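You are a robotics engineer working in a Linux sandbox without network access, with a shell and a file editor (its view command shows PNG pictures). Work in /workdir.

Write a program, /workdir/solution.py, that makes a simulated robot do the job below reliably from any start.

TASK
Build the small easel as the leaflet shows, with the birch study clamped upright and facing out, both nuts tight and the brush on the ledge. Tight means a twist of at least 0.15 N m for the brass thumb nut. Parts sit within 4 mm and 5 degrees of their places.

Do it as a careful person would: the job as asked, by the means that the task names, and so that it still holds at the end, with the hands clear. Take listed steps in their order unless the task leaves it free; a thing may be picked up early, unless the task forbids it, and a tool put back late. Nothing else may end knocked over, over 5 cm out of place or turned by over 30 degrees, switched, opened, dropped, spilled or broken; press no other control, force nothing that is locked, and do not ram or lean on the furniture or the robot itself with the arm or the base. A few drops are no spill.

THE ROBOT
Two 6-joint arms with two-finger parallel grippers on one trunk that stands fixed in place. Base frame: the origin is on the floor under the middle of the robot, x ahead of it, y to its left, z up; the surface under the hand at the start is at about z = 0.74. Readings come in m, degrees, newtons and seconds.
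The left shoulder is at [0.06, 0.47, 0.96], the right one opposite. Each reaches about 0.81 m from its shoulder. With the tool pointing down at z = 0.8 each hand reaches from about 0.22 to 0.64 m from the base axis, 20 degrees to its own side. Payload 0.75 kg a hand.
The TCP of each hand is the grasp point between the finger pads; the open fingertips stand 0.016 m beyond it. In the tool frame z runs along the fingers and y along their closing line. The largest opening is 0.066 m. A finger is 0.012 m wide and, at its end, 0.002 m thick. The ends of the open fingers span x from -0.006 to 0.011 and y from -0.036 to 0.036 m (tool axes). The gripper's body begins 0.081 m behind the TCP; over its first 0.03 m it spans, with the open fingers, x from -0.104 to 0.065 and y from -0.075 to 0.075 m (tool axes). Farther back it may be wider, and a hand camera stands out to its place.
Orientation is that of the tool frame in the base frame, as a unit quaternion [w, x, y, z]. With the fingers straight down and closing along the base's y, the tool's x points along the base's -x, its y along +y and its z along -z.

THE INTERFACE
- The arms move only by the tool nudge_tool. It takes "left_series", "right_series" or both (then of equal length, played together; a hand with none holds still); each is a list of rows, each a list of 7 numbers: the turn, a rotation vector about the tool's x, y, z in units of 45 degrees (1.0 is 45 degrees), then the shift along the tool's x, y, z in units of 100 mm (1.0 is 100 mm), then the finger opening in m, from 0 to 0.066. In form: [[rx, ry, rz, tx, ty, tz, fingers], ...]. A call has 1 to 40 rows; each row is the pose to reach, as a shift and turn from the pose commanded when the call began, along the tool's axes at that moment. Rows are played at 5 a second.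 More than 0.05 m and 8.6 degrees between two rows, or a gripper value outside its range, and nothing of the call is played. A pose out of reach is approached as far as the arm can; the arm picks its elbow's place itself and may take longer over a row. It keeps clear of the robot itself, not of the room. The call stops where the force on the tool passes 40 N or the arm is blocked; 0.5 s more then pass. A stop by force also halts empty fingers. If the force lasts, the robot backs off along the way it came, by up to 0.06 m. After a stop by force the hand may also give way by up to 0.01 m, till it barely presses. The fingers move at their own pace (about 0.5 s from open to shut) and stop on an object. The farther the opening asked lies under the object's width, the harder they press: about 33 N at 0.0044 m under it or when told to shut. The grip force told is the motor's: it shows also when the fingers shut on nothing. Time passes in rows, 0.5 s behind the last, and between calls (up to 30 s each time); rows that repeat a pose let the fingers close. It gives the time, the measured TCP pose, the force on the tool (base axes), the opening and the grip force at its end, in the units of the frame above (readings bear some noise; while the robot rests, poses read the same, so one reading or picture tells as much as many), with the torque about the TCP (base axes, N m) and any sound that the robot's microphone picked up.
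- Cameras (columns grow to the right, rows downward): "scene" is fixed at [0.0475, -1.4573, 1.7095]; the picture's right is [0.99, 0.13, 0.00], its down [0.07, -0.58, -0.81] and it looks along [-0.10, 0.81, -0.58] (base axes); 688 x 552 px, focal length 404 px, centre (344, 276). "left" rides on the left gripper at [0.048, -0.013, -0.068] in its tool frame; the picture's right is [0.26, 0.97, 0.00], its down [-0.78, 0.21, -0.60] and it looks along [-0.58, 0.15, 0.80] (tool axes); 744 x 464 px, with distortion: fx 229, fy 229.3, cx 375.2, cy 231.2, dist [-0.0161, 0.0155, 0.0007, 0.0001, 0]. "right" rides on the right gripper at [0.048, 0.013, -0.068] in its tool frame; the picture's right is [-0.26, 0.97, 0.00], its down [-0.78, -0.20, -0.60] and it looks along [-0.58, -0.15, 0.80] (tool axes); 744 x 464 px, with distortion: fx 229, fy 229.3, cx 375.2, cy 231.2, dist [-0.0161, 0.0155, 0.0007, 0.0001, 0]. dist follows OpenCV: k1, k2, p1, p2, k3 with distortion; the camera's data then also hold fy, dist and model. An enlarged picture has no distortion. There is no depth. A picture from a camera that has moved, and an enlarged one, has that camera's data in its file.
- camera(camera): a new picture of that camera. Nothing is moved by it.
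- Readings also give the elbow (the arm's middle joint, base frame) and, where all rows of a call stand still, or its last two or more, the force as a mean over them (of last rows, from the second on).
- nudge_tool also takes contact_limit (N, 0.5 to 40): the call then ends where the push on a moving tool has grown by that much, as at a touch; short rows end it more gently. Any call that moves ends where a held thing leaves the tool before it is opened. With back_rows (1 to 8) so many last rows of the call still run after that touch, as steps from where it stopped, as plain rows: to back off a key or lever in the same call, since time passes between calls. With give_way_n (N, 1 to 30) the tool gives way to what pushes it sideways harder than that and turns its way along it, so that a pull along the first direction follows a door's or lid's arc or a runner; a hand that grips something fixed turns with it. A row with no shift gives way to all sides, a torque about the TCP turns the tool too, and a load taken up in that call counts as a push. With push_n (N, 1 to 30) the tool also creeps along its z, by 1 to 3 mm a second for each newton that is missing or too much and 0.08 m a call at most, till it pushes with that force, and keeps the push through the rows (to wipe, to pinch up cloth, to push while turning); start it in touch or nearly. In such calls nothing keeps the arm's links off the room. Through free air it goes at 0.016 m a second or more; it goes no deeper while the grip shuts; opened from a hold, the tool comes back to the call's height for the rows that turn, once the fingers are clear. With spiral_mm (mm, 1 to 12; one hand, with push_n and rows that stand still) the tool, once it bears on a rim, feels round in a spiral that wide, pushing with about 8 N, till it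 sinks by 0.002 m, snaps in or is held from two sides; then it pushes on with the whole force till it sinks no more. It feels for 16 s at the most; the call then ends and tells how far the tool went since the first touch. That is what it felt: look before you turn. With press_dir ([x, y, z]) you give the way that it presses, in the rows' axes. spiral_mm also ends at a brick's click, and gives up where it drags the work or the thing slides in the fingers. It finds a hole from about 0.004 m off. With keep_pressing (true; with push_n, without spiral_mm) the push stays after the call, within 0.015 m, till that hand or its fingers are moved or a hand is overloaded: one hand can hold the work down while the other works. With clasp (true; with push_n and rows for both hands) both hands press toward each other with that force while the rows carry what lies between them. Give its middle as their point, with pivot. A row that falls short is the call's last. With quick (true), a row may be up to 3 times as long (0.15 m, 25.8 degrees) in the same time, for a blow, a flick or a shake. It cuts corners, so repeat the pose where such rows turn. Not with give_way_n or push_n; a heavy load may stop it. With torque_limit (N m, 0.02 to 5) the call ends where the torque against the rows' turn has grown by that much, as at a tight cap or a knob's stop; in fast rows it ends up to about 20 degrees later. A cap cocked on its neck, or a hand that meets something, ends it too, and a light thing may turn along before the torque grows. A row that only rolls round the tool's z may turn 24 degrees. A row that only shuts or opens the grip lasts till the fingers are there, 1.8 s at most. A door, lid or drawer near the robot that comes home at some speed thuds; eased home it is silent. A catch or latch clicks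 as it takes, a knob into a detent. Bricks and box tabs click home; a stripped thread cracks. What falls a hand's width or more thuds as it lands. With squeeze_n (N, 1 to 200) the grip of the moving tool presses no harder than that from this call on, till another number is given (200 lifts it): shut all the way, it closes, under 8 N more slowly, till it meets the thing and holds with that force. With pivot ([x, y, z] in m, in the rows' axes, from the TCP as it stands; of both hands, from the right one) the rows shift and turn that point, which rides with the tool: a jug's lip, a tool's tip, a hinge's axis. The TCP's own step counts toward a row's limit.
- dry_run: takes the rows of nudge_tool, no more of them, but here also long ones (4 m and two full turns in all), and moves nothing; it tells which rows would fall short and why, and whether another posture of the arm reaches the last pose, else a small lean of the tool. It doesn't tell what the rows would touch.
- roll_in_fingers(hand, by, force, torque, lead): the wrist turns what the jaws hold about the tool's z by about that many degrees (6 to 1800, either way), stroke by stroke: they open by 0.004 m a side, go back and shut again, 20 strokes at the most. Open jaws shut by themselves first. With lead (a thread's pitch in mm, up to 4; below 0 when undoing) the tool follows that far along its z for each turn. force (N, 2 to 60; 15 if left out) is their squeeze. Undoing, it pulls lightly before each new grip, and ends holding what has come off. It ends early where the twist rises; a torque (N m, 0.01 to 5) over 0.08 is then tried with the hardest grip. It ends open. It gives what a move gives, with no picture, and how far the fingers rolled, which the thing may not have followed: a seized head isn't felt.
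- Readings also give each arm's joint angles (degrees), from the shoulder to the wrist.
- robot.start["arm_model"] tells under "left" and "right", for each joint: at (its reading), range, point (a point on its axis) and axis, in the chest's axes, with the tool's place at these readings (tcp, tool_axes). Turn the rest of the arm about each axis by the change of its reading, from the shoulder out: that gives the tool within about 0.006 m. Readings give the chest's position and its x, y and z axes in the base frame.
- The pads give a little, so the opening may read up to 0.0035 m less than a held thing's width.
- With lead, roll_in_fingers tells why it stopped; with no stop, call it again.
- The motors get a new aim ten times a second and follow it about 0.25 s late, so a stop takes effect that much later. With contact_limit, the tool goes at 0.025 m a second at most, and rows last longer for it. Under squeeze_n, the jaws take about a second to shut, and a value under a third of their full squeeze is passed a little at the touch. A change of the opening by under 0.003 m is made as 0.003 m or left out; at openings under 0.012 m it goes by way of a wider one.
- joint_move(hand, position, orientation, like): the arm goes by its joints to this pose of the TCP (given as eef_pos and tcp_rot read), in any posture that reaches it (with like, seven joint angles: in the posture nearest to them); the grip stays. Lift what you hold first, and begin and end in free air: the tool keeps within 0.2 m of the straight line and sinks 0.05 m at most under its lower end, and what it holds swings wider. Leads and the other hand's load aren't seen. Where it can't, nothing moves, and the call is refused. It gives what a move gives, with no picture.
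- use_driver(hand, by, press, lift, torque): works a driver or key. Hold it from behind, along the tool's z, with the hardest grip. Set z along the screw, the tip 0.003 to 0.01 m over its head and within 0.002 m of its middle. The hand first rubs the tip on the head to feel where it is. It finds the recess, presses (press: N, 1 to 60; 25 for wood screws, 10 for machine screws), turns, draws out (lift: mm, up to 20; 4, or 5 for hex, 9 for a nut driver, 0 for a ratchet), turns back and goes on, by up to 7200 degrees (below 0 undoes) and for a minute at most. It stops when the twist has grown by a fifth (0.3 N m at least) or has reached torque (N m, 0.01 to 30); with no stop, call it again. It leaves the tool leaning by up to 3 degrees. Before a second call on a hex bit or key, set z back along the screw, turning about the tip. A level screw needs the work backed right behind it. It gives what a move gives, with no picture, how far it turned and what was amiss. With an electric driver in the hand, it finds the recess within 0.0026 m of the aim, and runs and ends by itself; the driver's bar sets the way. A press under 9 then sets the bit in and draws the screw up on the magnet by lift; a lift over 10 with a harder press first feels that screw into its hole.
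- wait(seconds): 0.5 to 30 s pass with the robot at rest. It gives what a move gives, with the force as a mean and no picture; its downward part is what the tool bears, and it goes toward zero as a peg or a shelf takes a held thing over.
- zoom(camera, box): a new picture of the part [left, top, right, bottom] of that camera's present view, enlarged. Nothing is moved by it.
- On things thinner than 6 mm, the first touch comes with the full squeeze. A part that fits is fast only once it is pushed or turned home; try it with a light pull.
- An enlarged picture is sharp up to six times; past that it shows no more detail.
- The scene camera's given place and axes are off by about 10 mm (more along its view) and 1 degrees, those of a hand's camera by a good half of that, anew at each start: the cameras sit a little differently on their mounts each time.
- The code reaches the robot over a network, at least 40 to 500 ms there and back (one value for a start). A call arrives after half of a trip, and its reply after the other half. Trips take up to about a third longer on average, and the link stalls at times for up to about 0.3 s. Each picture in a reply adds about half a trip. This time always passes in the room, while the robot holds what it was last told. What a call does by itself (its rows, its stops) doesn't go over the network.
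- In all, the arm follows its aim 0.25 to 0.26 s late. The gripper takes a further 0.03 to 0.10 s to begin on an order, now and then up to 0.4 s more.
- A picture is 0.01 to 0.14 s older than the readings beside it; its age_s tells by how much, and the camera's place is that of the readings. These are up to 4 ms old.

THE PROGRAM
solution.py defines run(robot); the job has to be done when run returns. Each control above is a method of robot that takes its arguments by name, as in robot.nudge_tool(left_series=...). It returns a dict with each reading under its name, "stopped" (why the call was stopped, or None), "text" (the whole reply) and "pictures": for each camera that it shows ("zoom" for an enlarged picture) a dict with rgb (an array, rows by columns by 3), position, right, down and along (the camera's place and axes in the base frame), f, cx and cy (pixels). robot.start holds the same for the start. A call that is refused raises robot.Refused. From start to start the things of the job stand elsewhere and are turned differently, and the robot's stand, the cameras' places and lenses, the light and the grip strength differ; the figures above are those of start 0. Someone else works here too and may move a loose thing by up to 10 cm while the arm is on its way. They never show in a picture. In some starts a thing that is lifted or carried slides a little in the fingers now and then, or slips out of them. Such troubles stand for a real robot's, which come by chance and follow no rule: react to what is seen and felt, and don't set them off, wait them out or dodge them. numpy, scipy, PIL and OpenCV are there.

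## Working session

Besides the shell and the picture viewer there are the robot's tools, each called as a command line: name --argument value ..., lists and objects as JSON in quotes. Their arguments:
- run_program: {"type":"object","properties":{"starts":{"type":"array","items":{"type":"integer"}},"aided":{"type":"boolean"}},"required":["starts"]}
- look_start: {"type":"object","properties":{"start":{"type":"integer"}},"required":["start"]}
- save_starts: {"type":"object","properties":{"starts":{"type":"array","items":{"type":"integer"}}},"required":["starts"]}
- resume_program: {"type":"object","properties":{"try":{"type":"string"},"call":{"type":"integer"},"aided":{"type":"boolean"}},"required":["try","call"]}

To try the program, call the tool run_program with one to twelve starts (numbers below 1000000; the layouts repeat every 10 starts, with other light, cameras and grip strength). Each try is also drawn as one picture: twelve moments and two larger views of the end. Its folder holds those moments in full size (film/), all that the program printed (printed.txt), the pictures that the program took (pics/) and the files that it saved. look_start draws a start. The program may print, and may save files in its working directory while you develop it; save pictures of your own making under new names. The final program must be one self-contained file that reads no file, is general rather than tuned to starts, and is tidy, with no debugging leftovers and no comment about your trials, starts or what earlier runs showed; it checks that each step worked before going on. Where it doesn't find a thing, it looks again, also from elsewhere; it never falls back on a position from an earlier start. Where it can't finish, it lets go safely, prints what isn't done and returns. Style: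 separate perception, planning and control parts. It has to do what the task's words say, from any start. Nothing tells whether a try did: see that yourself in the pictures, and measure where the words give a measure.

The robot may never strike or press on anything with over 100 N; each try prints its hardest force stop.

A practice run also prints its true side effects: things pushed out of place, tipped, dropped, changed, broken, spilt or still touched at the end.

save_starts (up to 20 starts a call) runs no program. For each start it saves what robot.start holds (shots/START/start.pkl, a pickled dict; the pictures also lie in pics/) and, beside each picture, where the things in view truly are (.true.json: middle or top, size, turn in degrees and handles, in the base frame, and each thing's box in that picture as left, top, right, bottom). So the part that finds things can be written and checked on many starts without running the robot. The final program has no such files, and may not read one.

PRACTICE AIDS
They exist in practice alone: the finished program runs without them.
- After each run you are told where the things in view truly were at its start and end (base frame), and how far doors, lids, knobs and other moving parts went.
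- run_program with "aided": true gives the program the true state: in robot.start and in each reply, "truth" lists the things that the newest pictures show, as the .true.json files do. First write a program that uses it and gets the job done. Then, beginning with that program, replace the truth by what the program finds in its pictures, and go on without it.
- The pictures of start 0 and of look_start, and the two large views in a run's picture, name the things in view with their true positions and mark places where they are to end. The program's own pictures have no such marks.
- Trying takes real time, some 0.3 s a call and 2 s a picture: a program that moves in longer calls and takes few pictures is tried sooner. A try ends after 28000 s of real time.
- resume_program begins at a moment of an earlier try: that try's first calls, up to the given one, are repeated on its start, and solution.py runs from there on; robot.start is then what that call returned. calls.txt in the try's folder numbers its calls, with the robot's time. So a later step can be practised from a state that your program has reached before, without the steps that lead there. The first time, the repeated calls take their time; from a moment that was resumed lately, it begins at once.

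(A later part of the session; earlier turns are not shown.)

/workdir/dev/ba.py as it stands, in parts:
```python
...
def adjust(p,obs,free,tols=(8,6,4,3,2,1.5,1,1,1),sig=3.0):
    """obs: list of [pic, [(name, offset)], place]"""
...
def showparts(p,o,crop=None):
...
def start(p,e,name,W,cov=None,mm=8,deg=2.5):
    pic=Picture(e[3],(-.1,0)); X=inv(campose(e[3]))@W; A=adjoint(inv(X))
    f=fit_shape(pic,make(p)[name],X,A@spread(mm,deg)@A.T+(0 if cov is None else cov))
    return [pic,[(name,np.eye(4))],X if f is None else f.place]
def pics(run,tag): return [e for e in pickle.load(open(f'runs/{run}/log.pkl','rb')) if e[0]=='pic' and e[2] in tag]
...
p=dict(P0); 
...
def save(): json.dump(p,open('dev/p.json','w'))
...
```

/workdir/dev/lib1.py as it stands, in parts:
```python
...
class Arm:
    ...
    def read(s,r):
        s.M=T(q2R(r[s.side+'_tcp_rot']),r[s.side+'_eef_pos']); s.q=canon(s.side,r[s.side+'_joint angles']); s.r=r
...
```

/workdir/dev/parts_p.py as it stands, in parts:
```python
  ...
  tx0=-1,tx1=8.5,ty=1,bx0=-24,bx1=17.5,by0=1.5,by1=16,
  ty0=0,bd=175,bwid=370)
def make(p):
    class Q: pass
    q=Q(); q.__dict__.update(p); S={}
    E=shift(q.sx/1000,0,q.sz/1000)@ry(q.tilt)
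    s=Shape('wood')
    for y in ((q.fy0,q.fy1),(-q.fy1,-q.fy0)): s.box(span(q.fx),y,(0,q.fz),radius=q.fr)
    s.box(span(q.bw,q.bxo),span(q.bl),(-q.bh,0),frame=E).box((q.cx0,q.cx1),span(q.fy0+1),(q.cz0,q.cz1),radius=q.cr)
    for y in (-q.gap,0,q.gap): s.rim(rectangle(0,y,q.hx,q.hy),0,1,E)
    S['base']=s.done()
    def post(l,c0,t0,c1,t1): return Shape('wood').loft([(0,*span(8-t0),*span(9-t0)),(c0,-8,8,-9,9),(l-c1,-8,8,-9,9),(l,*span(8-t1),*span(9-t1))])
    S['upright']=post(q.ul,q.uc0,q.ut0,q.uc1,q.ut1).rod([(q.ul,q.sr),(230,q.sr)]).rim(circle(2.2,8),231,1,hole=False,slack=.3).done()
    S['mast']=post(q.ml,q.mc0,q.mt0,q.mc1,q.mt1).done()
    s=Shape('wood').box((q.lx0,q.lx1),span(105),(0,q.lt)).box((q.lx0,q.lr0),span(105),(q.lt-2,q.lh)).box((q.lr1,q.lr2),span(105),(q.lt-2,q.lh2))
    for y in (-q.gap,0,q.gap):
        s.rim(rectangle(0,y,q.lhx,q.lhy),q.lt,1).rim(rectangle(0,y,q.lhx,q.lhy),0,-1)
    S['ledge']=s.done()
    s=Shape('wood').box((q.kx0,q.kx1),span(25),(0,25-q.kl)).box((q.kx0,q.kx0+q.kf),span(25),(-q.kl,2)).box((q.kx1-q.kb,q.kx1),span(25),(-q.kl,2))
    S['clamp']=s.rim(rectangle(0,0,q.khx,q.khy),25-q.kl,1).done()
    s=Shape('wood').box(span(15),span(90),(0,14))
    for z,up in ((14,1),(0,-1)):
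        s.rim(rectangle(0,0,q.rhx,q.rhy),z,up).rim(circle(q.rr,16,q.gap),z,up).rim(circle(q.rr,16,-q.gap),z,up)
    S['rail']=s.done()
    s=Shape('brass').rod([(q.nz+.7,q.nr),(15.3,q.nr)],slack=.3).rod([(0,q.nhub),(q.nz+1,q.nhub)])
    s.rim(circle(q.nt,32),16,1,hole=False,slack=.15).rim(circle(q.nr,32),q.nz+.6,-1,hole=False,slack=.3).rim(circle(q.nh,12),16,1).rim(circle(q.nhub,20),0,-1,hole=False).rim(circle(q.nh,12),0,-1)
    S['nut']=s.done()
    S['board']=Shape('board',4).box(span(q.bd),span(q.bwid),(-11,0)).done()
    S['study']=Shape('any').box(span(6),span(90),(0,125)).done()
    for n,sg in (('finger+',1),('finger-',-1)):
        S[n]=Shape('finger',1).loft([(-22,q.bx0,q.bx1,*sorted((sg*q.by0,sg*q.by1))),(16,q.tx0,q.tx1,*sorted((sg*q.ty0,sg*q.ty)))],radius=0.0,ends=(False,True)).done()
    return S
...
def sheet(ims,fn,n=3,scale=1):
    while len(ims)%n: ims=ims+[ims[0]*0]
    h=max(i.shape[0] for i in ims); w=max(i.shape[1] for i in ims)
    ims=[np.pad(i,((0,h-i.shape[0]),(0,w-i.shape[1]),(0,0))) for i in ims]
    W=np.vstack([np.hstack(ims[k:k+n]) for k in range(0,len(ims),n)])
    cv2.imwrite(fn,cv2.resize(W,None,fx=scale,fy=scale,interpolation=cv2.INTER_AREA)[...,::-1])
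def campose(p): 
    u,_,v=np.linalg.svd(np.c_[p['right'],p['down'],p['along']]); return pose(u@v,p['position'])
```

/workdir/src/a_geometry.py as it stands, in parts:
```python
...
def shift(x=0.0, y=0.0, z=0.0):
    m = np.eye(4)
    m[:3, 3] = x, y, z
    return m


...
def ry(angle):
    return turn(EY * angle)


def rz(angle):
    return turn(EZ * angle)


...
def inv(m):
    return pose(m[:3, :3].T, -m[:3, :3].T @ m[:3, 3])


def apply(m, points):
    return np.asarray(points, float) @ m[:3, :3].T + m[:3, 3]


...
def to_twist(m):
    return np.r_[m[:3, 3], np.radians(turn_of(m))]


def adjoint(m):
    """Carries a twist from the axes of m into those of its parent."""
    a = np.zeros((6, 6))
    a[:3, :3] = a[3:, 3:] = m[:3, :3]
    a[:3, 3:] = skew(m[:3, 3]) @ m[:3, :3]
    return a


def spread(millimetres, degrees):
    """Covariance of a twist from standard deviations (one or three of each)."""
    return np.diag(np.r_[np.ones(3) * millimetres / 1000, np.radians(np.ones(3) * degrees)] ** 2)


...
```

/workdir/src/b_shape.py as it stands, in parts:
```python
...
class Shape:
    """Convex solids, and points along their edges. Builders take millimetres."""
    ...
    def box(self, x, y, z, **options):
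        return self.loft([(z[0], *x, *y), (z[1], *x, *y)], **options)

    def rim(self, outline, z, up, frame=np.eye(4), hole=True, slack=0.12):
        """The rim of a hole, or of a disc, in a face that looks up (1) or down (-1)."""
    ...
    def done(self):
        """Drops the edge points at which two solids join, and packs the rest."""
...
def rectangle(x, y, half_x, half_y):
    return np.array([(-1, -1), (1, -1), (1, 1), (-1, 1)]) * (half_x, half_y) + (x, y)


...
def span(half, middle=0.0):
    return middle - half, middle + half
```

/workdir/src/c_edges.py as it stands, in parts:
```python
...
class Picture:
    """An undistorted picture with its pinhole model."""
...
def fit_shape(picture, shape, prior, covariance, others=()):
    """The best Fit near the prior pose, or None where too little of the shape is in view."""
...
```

View /workdir/pics/m.png

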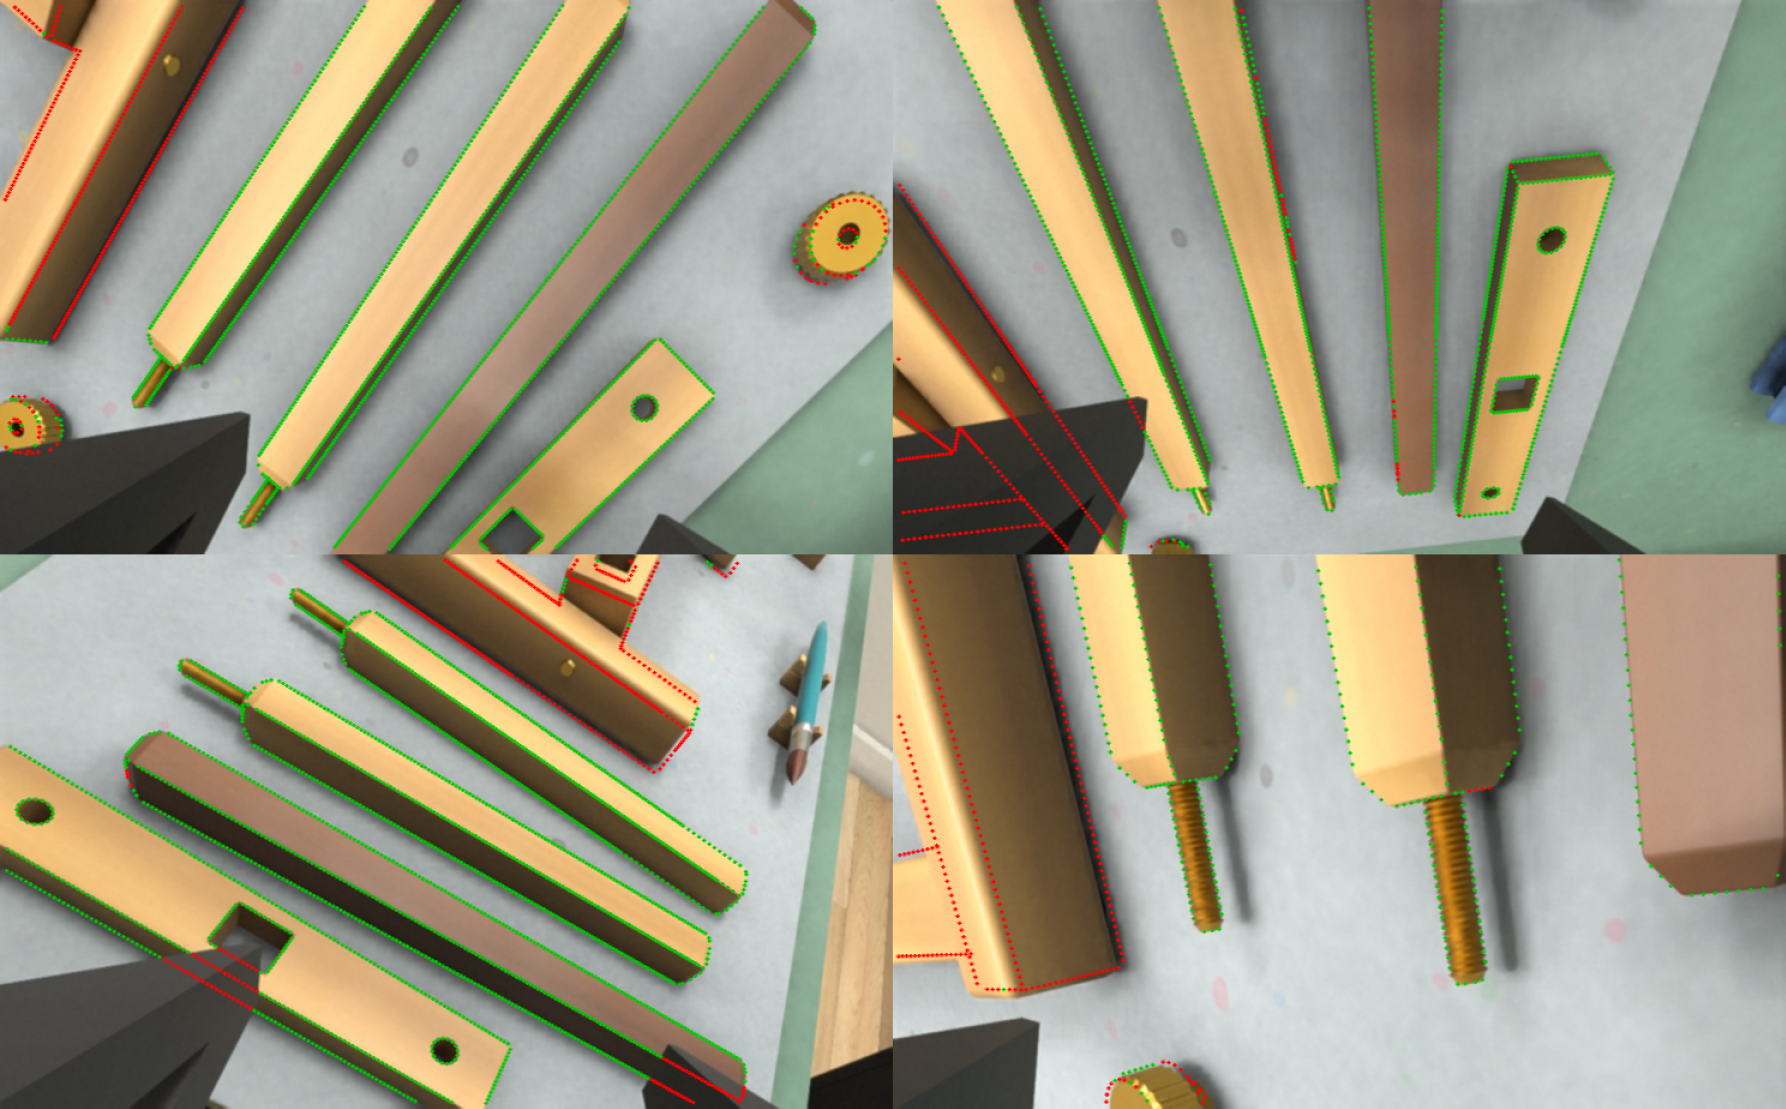

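```bash
cd /workdir && sed -i 's/s.box(span(q.fx),y,(0,q.fz),radius=q.fr)/s.box(span(q.fx),y,(3,q.fz),radius=q.fr)/' dev/parts_p.py && cat > dev/t2.py <<'EOF'
exec(open('dev/ba.py').read())
p.update(fz=29,sz=42.8,cz0=6.5,cz1=25,fy1=119,fy0=95,sx=-25.3,tilt=11,fr=1.5)
obs=[start(p,e,'base',shift(.457,-.12,.751)) for e in pics('005_start5',['base','socket'])]
for o in obs: o[1]=[('base',np.eye(4),o[0])]
adjust(p,obs,'fx fy0 fy1 fz fr sx sz tilt bw bl bh hx hy cx0 cx1 cz0 cz1 cr'.split(),tols=(3,2,1.5,1,1,1,1),sig=1)
B=shift(.459,-.116,0)@rz(3)@shift(-.44,.12,0)
p.update(lhx=8.8,lhy=9.8,kx0=-33,kx1=23,khx=8.8,khy=9.8,kl=7)
def st(e,name,W):
    best=None
    for a in (0,180):
        pic=Picture(e[3],(-.1,0)); X=inv(campose(e[3]))@W[0]@rz(a)@W[1]; A=adjoint(inv(X))
        f=fit_shape(pic,make(p)[name],X,A@spread(6,1.5)@A.T)
        if f and (best is None or f.quality>best.quality): best=f; ba=a
    print(name,ba,round(best.quality,2),end='; ')
    return [pic,[(name,np.eye(4),pic)],best.place]
o2=[st(e,'ledge',(B@shift(.405,-.334,.751)@rz(91),shift(.0138,0,0))) for e in pics('005_start5',['ledge'])]
adjust(p,o2,'lx0 lx1 lt lh lh2 lr0 lr1 lr2 lhx lhy'.split(),tols=(4,3,2,1.5,1,1),sig=1)
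o3=[st(e,'clamp',(B@shift(.339,-.421,.758)@rz(103),shift(.005,0,0))) for e in pics('005_start5',['clamp'])]
adjust(p,o3,'kx0 kx1 kl khx khy'.split(),tols=(8,6,4,3,2,1.5,1,1),sig=1)
sheet([showparts(p,o)[0] for o in [obs[-1],obs[3],o2[5]]+o3[1::2]],'pics/m.png',3,.85)
save()
EOF
python3 dev/t2.py
```

```text
fx=92.12(0.14)  fy0=95.23(0.13)  fy1=118.89(0.15)  fz=28.91(0.26)  fr=1.22(0.41)  sx=-25.33(0.10)  sz=42.63(0.19)  tilt=10.84(0.19)  bw=17.02(0.04)  bl=94.81(0.07)  bh=35.09(0.25)  hx=8.33(0.03)  hy=9.40(0.03)  cx0=61.08(0.26)  cx1=84.40(0.30)  cz0=6.86(0.39)  cz1=24.62(0.36)  cr=-0.38(0.68)
q [0.77 0.76 0.83 0.77 0.78 0.82 0.79 0.69 0.79 0.71 0.75 0.16]
ledge 0 0.63; ledge 0 0.65; ledge 0 0.81; ledge 0 0.79; ledge 0 0.81; ledge 0 0.87; lx0=-42.82(0.11)  lx1=15.10(0.08)  lt=13.50(0.25)  lh=20.53(0.31)  lh2=20.43(0.28)  lr0=-39.61(0.12)  lr1=-24.87(0.11)  lr2=-21.91(0.11)  lhx=8.78(0.04)  lhy=9.82(0.04)
q [0.63 0.64 0.79 0.78 0.81 0.87]
clamp 0 0.78; clamp 0 0.55; clamp 0 0.69; clamp 0 0.65; clamp 180 0.71; clamp 180 0.6; kx0=-29.05(0.14)  kx1=27.11(0.12)  kl=6.38(0.14)  khx=7.33(0.07)  khy=9.57(0.06)
q [0.82 0.62 0.72 0.6  0.79 0.67]
```

View /workdir/pics/m.png

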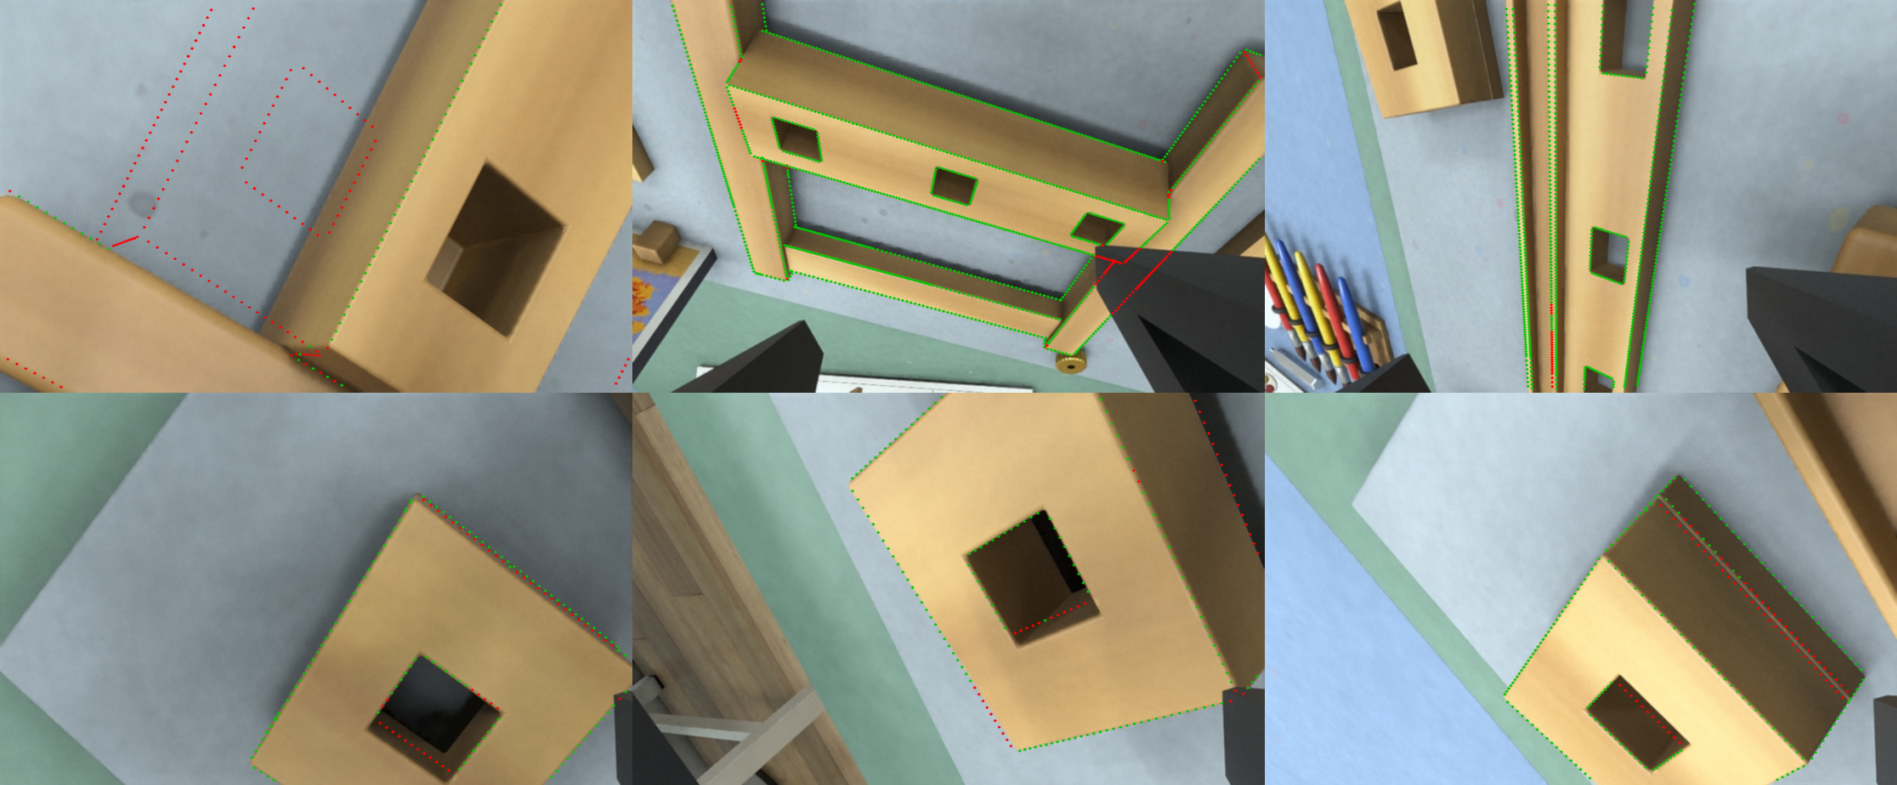

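```bash
cd /workdir && cat > dev/t7.py <<'EOF'
exec(open('dev/ba.py').read())
E=[e for e in pics('006_start5',['leaf']) if 'dist' not in e[3]]
print(len(E))
sheet([e[3]['rgb'] for e in E],'pics/m.png',2,1.25)
E=[e for e in pics('005_start5',['study','brush']) if 'dist' not in e[3]]+[e for e in pics('005_start5',['clamp']) if 'dist' in e[3]]
sheet([e[3]['rgb'] for e in E],'pics/m2.png',3,.85)
EOF
python3 dev/t7.py
```

```text
6
```

View /workdir/pics/m.png

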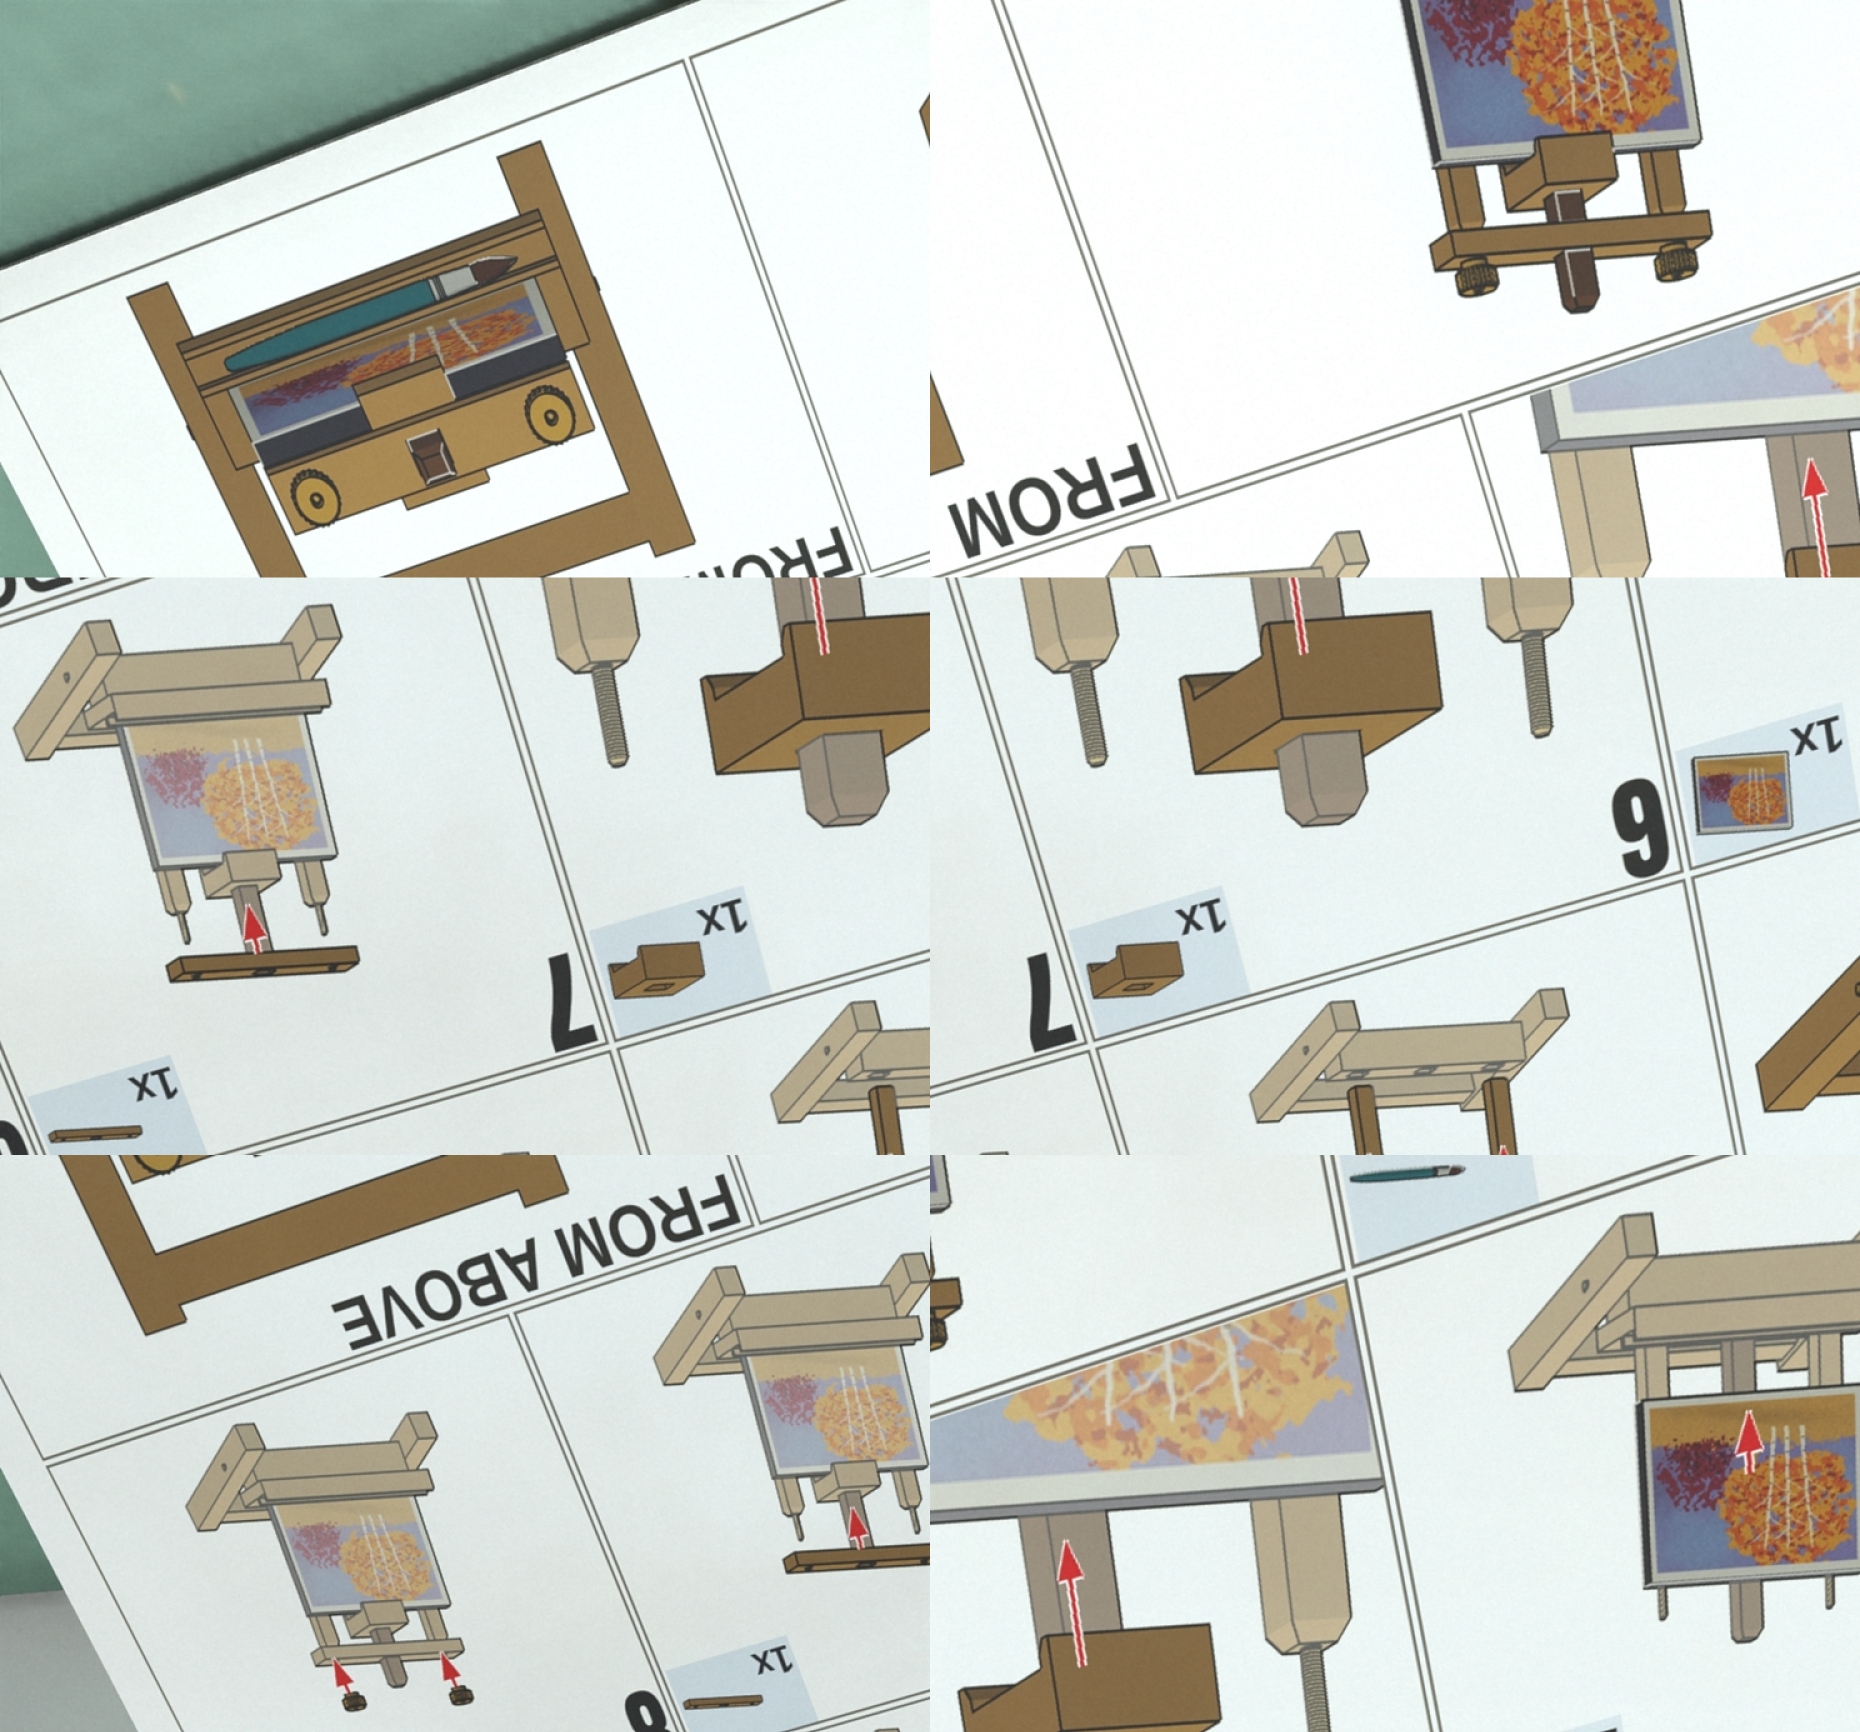

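View /workdir/pics/m2.png

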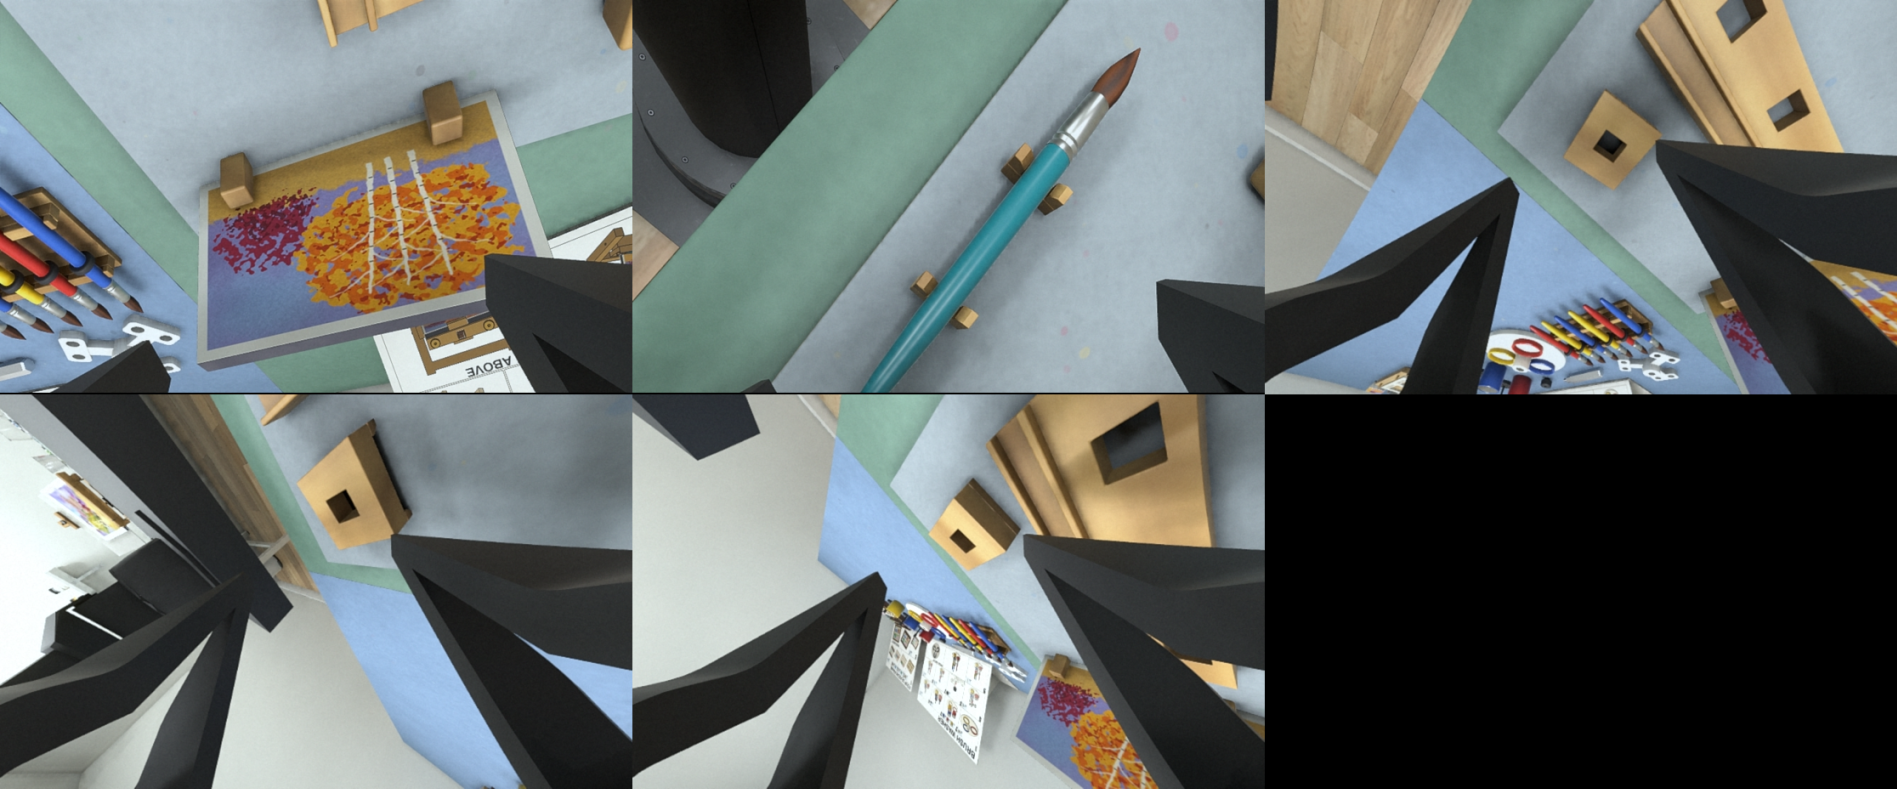

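```bash
cd /workdir && python3 - <<'EOF'
s=open('dev/parts_p.py').read()
s=s.replace("S['study']=Shape('any').box(span(6),span(90),(0,125)).done()","S['study']=Shape('any').box(span(6),span(90),(0,125)).rim(rectangle(0,0,62.5-q.sb,90-q.sb2),0,1,shift(-.006,0,.0625)@ry(-90)).done()").replace("ty0=0,bd","ty0=0,sb=5,sb2=5,bd")
open('dev/parts_p.py','w').write(s)
EOF
cat > dev/t2.py <<'EOF'
exec(open('dev/ba.py').read())
B=shift(.459,-.116,0)@rz(3)@shift(-.44,.12,0)
p.update(kx0=-30.3,kx1=25.7,khx=8.6,khy=9.6,kl=6.5,cr=.5)
def st(e,name,W,flips=(0,180)):
    best=None
    for a in flips:
        pic=Picture(e[3],(-.1,0)); X=inv(campose(e[3]))@W[0]@rz(a)@W[1]; A=adjoint(inv(X))
        f=fit_shape(pic,make(p)[name],X,A@spread(6,1.5)@A.T); print(round(f.quality,2),end=' ')
        if f and (best is None or f.quality>best.quality): best=f; ba=a
    print(name,ba,end='; ')
    return [pic,[(name,np.eye(4),pic)],best.place]
o3=[st(e,'clamp',(B@shift(.339,-.421,.758)@rz(103),shift(.002,0,0))) for e in pics('005_start5',['clamp'])]
adjust(p,o3,'kx0 kx1 kl khx khy'.split(),tols=(3,2,1.5,1,1),sig=1)
o4=[st(e,'study',(B@shift(.575,-.375,.751),np.eye(4)),(0,)) for e in pics('005_start5',['study'])]
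adjust(p,o4,'sb sb2'.split(),tols=(6,4,3,2,1.5,1,1),sig=1)
def bp(o,u,axis,val):
    pic,_,X=o; C=inv(X); d=C[:3,:3]@np.r_[(np.array(u)/.85-pic.centre)/pic.f,1]; return ((C[:3,3]+d*(val/1000-C[axis,3])/d[axis])*1000).round(1)
o=o4[1]
for u in ((424,88),(452,83),(220,158),(244,153)): print('foot',bp(o,u,2,0))
for u in ((431,143),(461,137),(223,207),(252,201),(430,120),(462,114)): print('top',bp(o,u,2,28))
e=[e for e in pics('005_start5',['brush']) if 'dist' not in e[3]][0]
tr=e[7]['things'] if isinstance(e[7],dict) else e[7]
t=[t for t in tr if 'sable' in t['name']][0]; print(t)
C=campose(e[3]); corr=campose([a for a in pics('005_start5',['study'])][1][3]); K=inv(corr)@B@shift(.575,-.375,.751)@inv(o[2]); print(to_twist(K)*[1e3,1e3,1e3,57,57,57])
X=inv(C@K)@shift(*t['centre'])@rz(3); ob=[Picture(e[3]),None,X]
for u in ((1140,48),(1093,88),(1112,107),(1058,140),(1075,157),(1015,183),(1040,203),(925,292),(948,312),(862,385),(880,392)): print('brush',bp(ob,(u[0]-632,u[1]),2,0))
for u in ((1018,145),(1033,152),(1058,183),(1072,190),(918,272),(935,278),(962,308),(977,316)): print('rest',bp(ob,(u[0]-632,u[1]),2,2))
sheet([showparts(p,o)[0] for o in o3[1::2]+o4]+[pics('005_start5',['brush'])[0][3]['rgb']],'pics/m.png',3,.7)
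save()
EOF
python3 dev/t2.py
```

```text
0.65 0.79 clamp 180; 0.59 0.45 clamp 0; 0.7 0.69 clamp 0; 0.63 0.62 clamp 0; 0.76 0.74 clamp 0; 0.58 0.56 clamp 0; kx0=-28.68(0.15)  kx1=27.49(0.11)  kl=6.29(0.14)  khx=8.00(0.06)  khy=9.58(0.06)
q [0.84 0.63 0.72 0.63 0.81 0.64]
0.54 study 0; 0.38 study 0; sb=6.32(0.17)  sb2=6.40(0.15)
q [0.62 0.72]
foot [-19.9  53.3   0. ]
foot [-17.3  67.8   0. ]
foot [-20.  -67.6   0. ]
foot [-18.  -52.8   0. ]
top [-9.5 51.3 28. ]
top [-7.4 66.8 28. ]
top [-10.3 -71.   28. ]
top [ -8.2 -53.1  28. ]
top [-23.5  51.7  28. ]
top [-21.   67.3  28. ]Traceback (most recent call last):
  File "/workdir/dev/t2.py", line 23, in <module>
    t=[t for t in tr if 'sable' in t['name']][0]; print(t)
                  ^^
TypeError: 'NoneType' object is not iterable
```

View /workdir/pics/m.png

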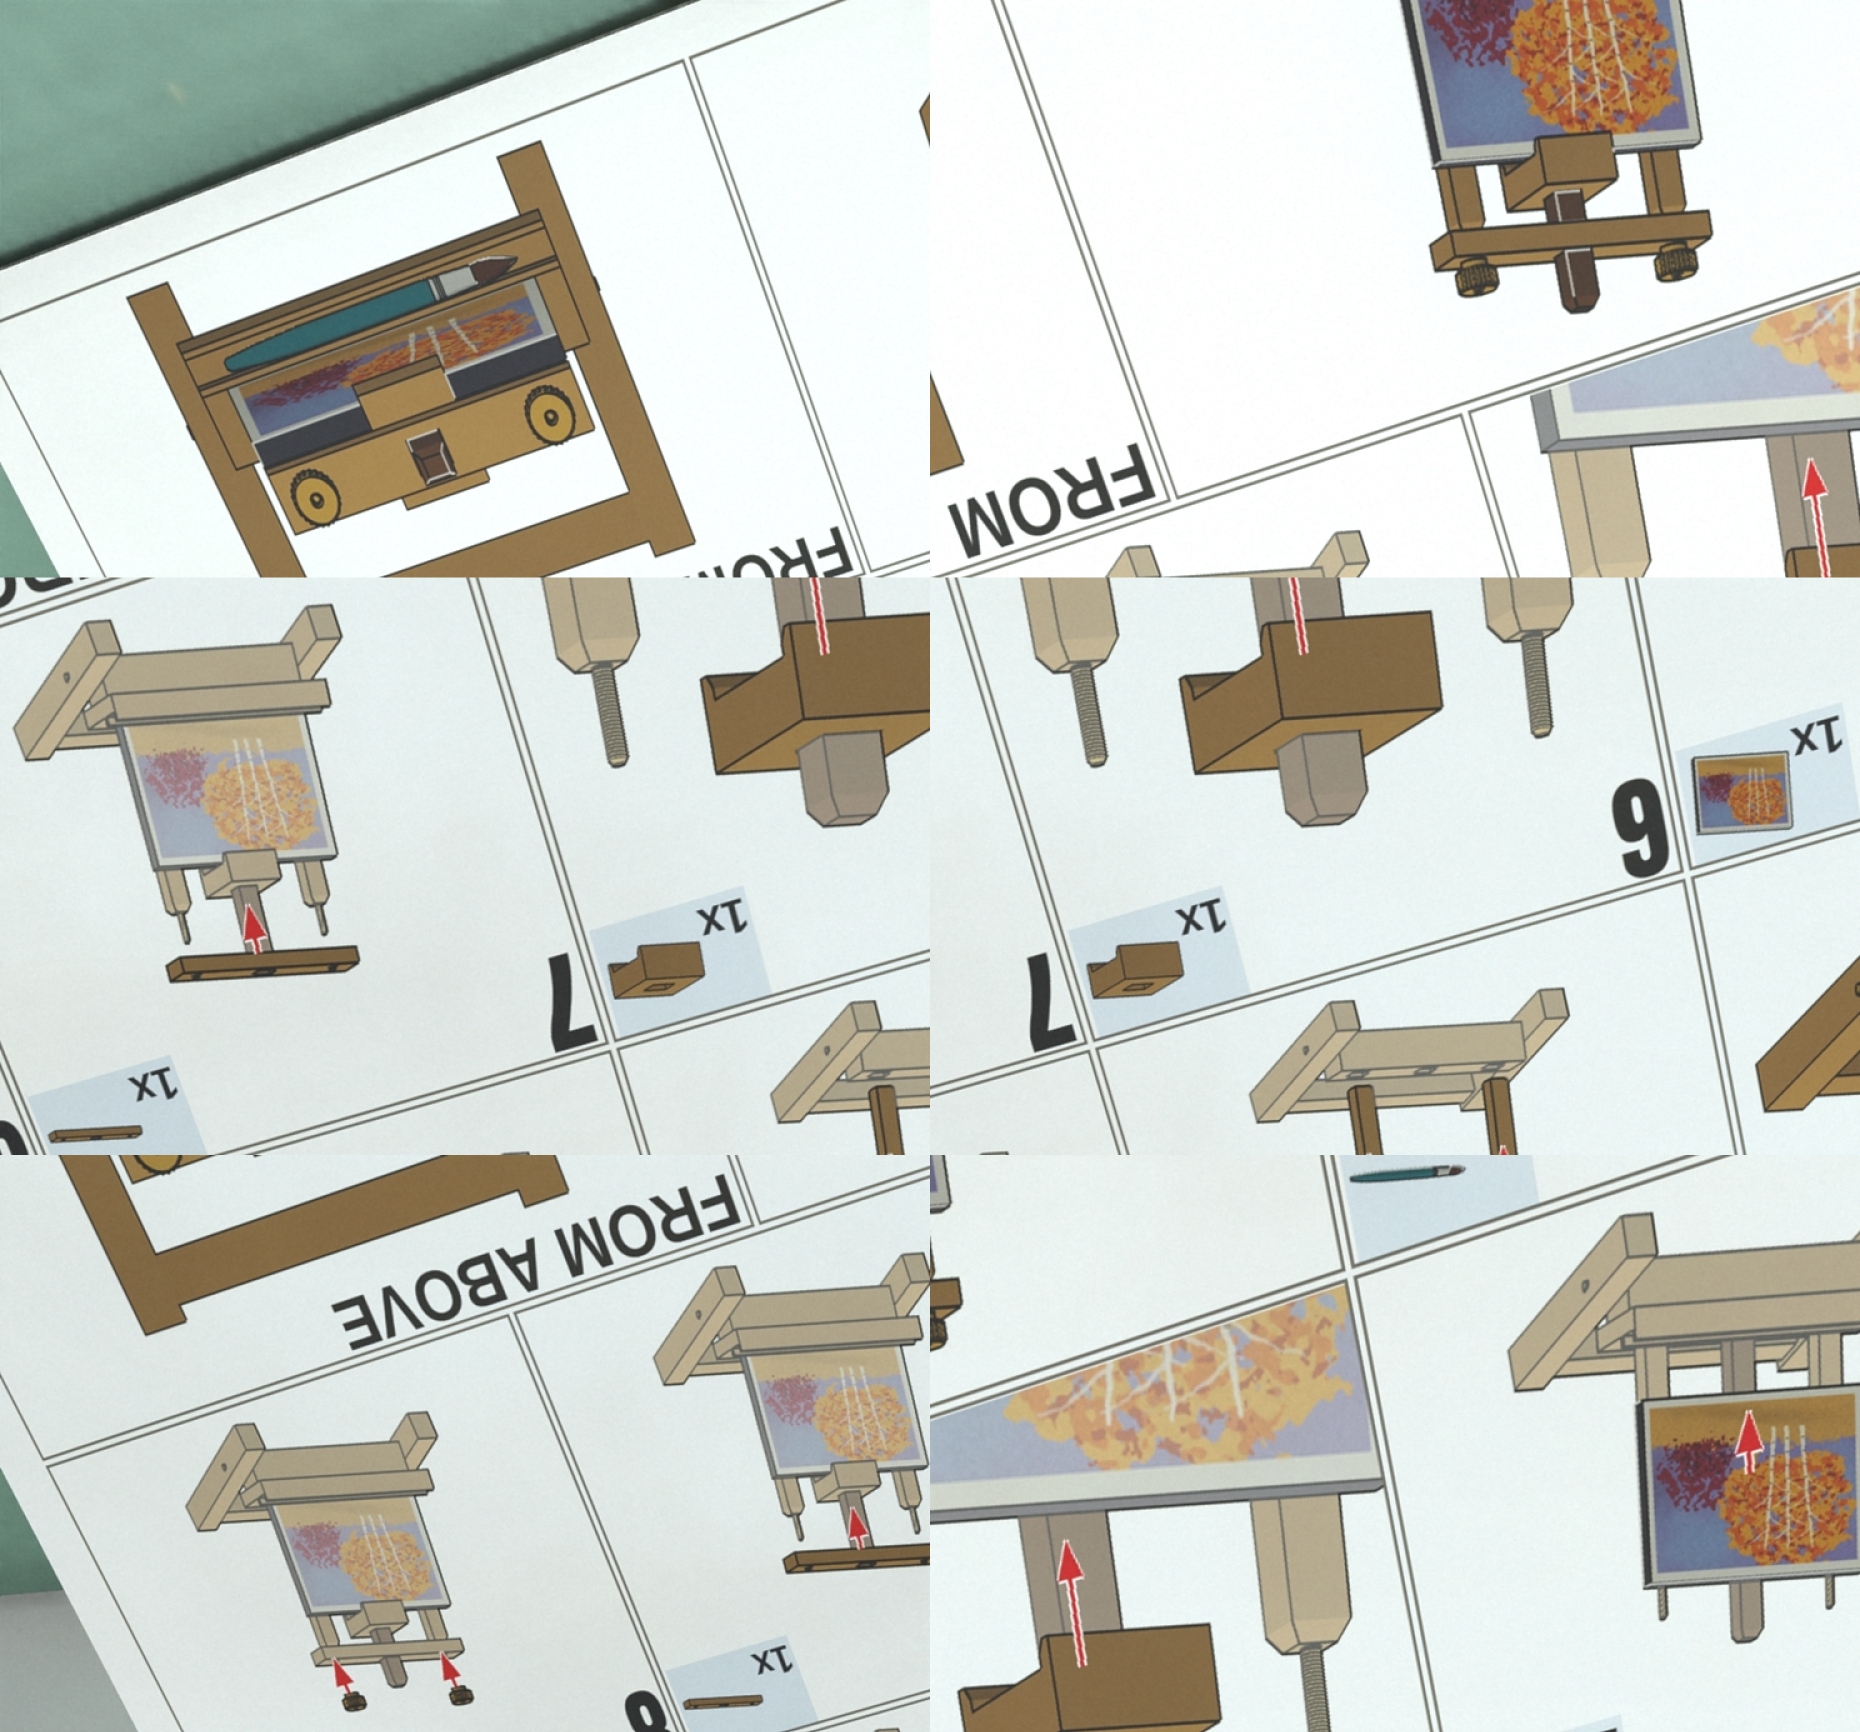

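```bash
cd /workdir && python3 - <<'EOF'
s=open('dev/t2.py').read()
s=s.replace("o3=[st(e,'clamp',(B@shift(.339,-.421,.758)@rz(103),shift(.002,0,0))) for e in pics('005_start5',['clamp'])]\nadjust(p,o3,'kx0 kx1 kl khx khy'.split(),tols=(3,2,1.5,1,1),sig=1)",
"""for fl in (0,180):
  p.update(kx0=-30.3,kx1=25.7,khx=8.6,khy=9.6,kl=6.5)
  o3=[st(e,'clamp',(B@shift(.339,-.421,.758)@rz(103),shift(.002,0,0)),(fl,)) for e in pics('005_start5',['clamp'])]
  adjust(p,o3,'kx0 kx1 kl khx khy'.split(),tols=(10,8,6,4,3,2,1.5,1,1),sig=1)""")
a=s.index("tr=e[7]"); b=s.index("C=campose(e[3])")
s=s[:a]+"t=dict(centre=apply(B,[.295,-.12,.765]))\n"+s[b:]
s=s.replace("o4=[st(","p.update(sb=6.3,sb2=6.3)\no4=[st(")
open('dev/t2.py','w').write(s)
EOF
python3 dev/t2.py | grep -v -e ^foot -e ^top
```

```text
0.65 clamp 0; 0.59 clamp 0; 0.7 clamp 0; 0.63 clamp 0; 0.76 clamp 0; 0.58 clamp 0; kx0=-27.79(0.15)  kx1=27.95(0.10)  kl=6.40(0.14)  khx=8.53(0.06)  khy=9.58(0.06)
q [0.89 0.64 0.74 0.64 0.81 0.7 ]
0.79 clamp 180; 0.45 clamp 180; 0.69 clamp 180; 0.62 clamp 180; 0.74 clamp 180; 0.56 clamp 180; kx0=-27.95(0.10)  kx1=27.79(0.15)  kl=6.40(0.14)  khx=8.53(0.06)  khy=9.58(0.06)
q [0.89 0.64 0.74 0.64 0.81 0.7 ]
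0.63 study 0; 0.72 study 0; sb=6.32(0.17)  sb2=6.42(0.15)
q [0.63 0.71]
[-1.84 -1.11  8.1   0.02  1.98 -2.6 ]
brush [ 5.1 92.   0. ]
brush [ 0.4 68.5  0. ]
brush [10.  69.2  0. ]
brush [ 1.8 45.7  0. ]
brush [10.3 46.   0. ]
brush [-1.1 23.3  0. ]
brush [10.4 24.6  0. ]
brush [ -2.9 -27.5   0. ]
brush [  7.8 -27.6   0. ]
brush [ -0.6 -66.9   0. ]
brush [  5.9 -65.1   0. ]
rest [-8.4 32.7  2. ]
rest [-2.8 34.9  2. ]
rest [10.8 33.6  2. ]
rest [16.4 35.6  2. ]
rest [ -9.  -24.1   2. ]
rest [ -3.2 -21.8   2. ]
rest [ 10.6 -23.6   2. ]
rest [ 16.7 -22.2   2. ]
```

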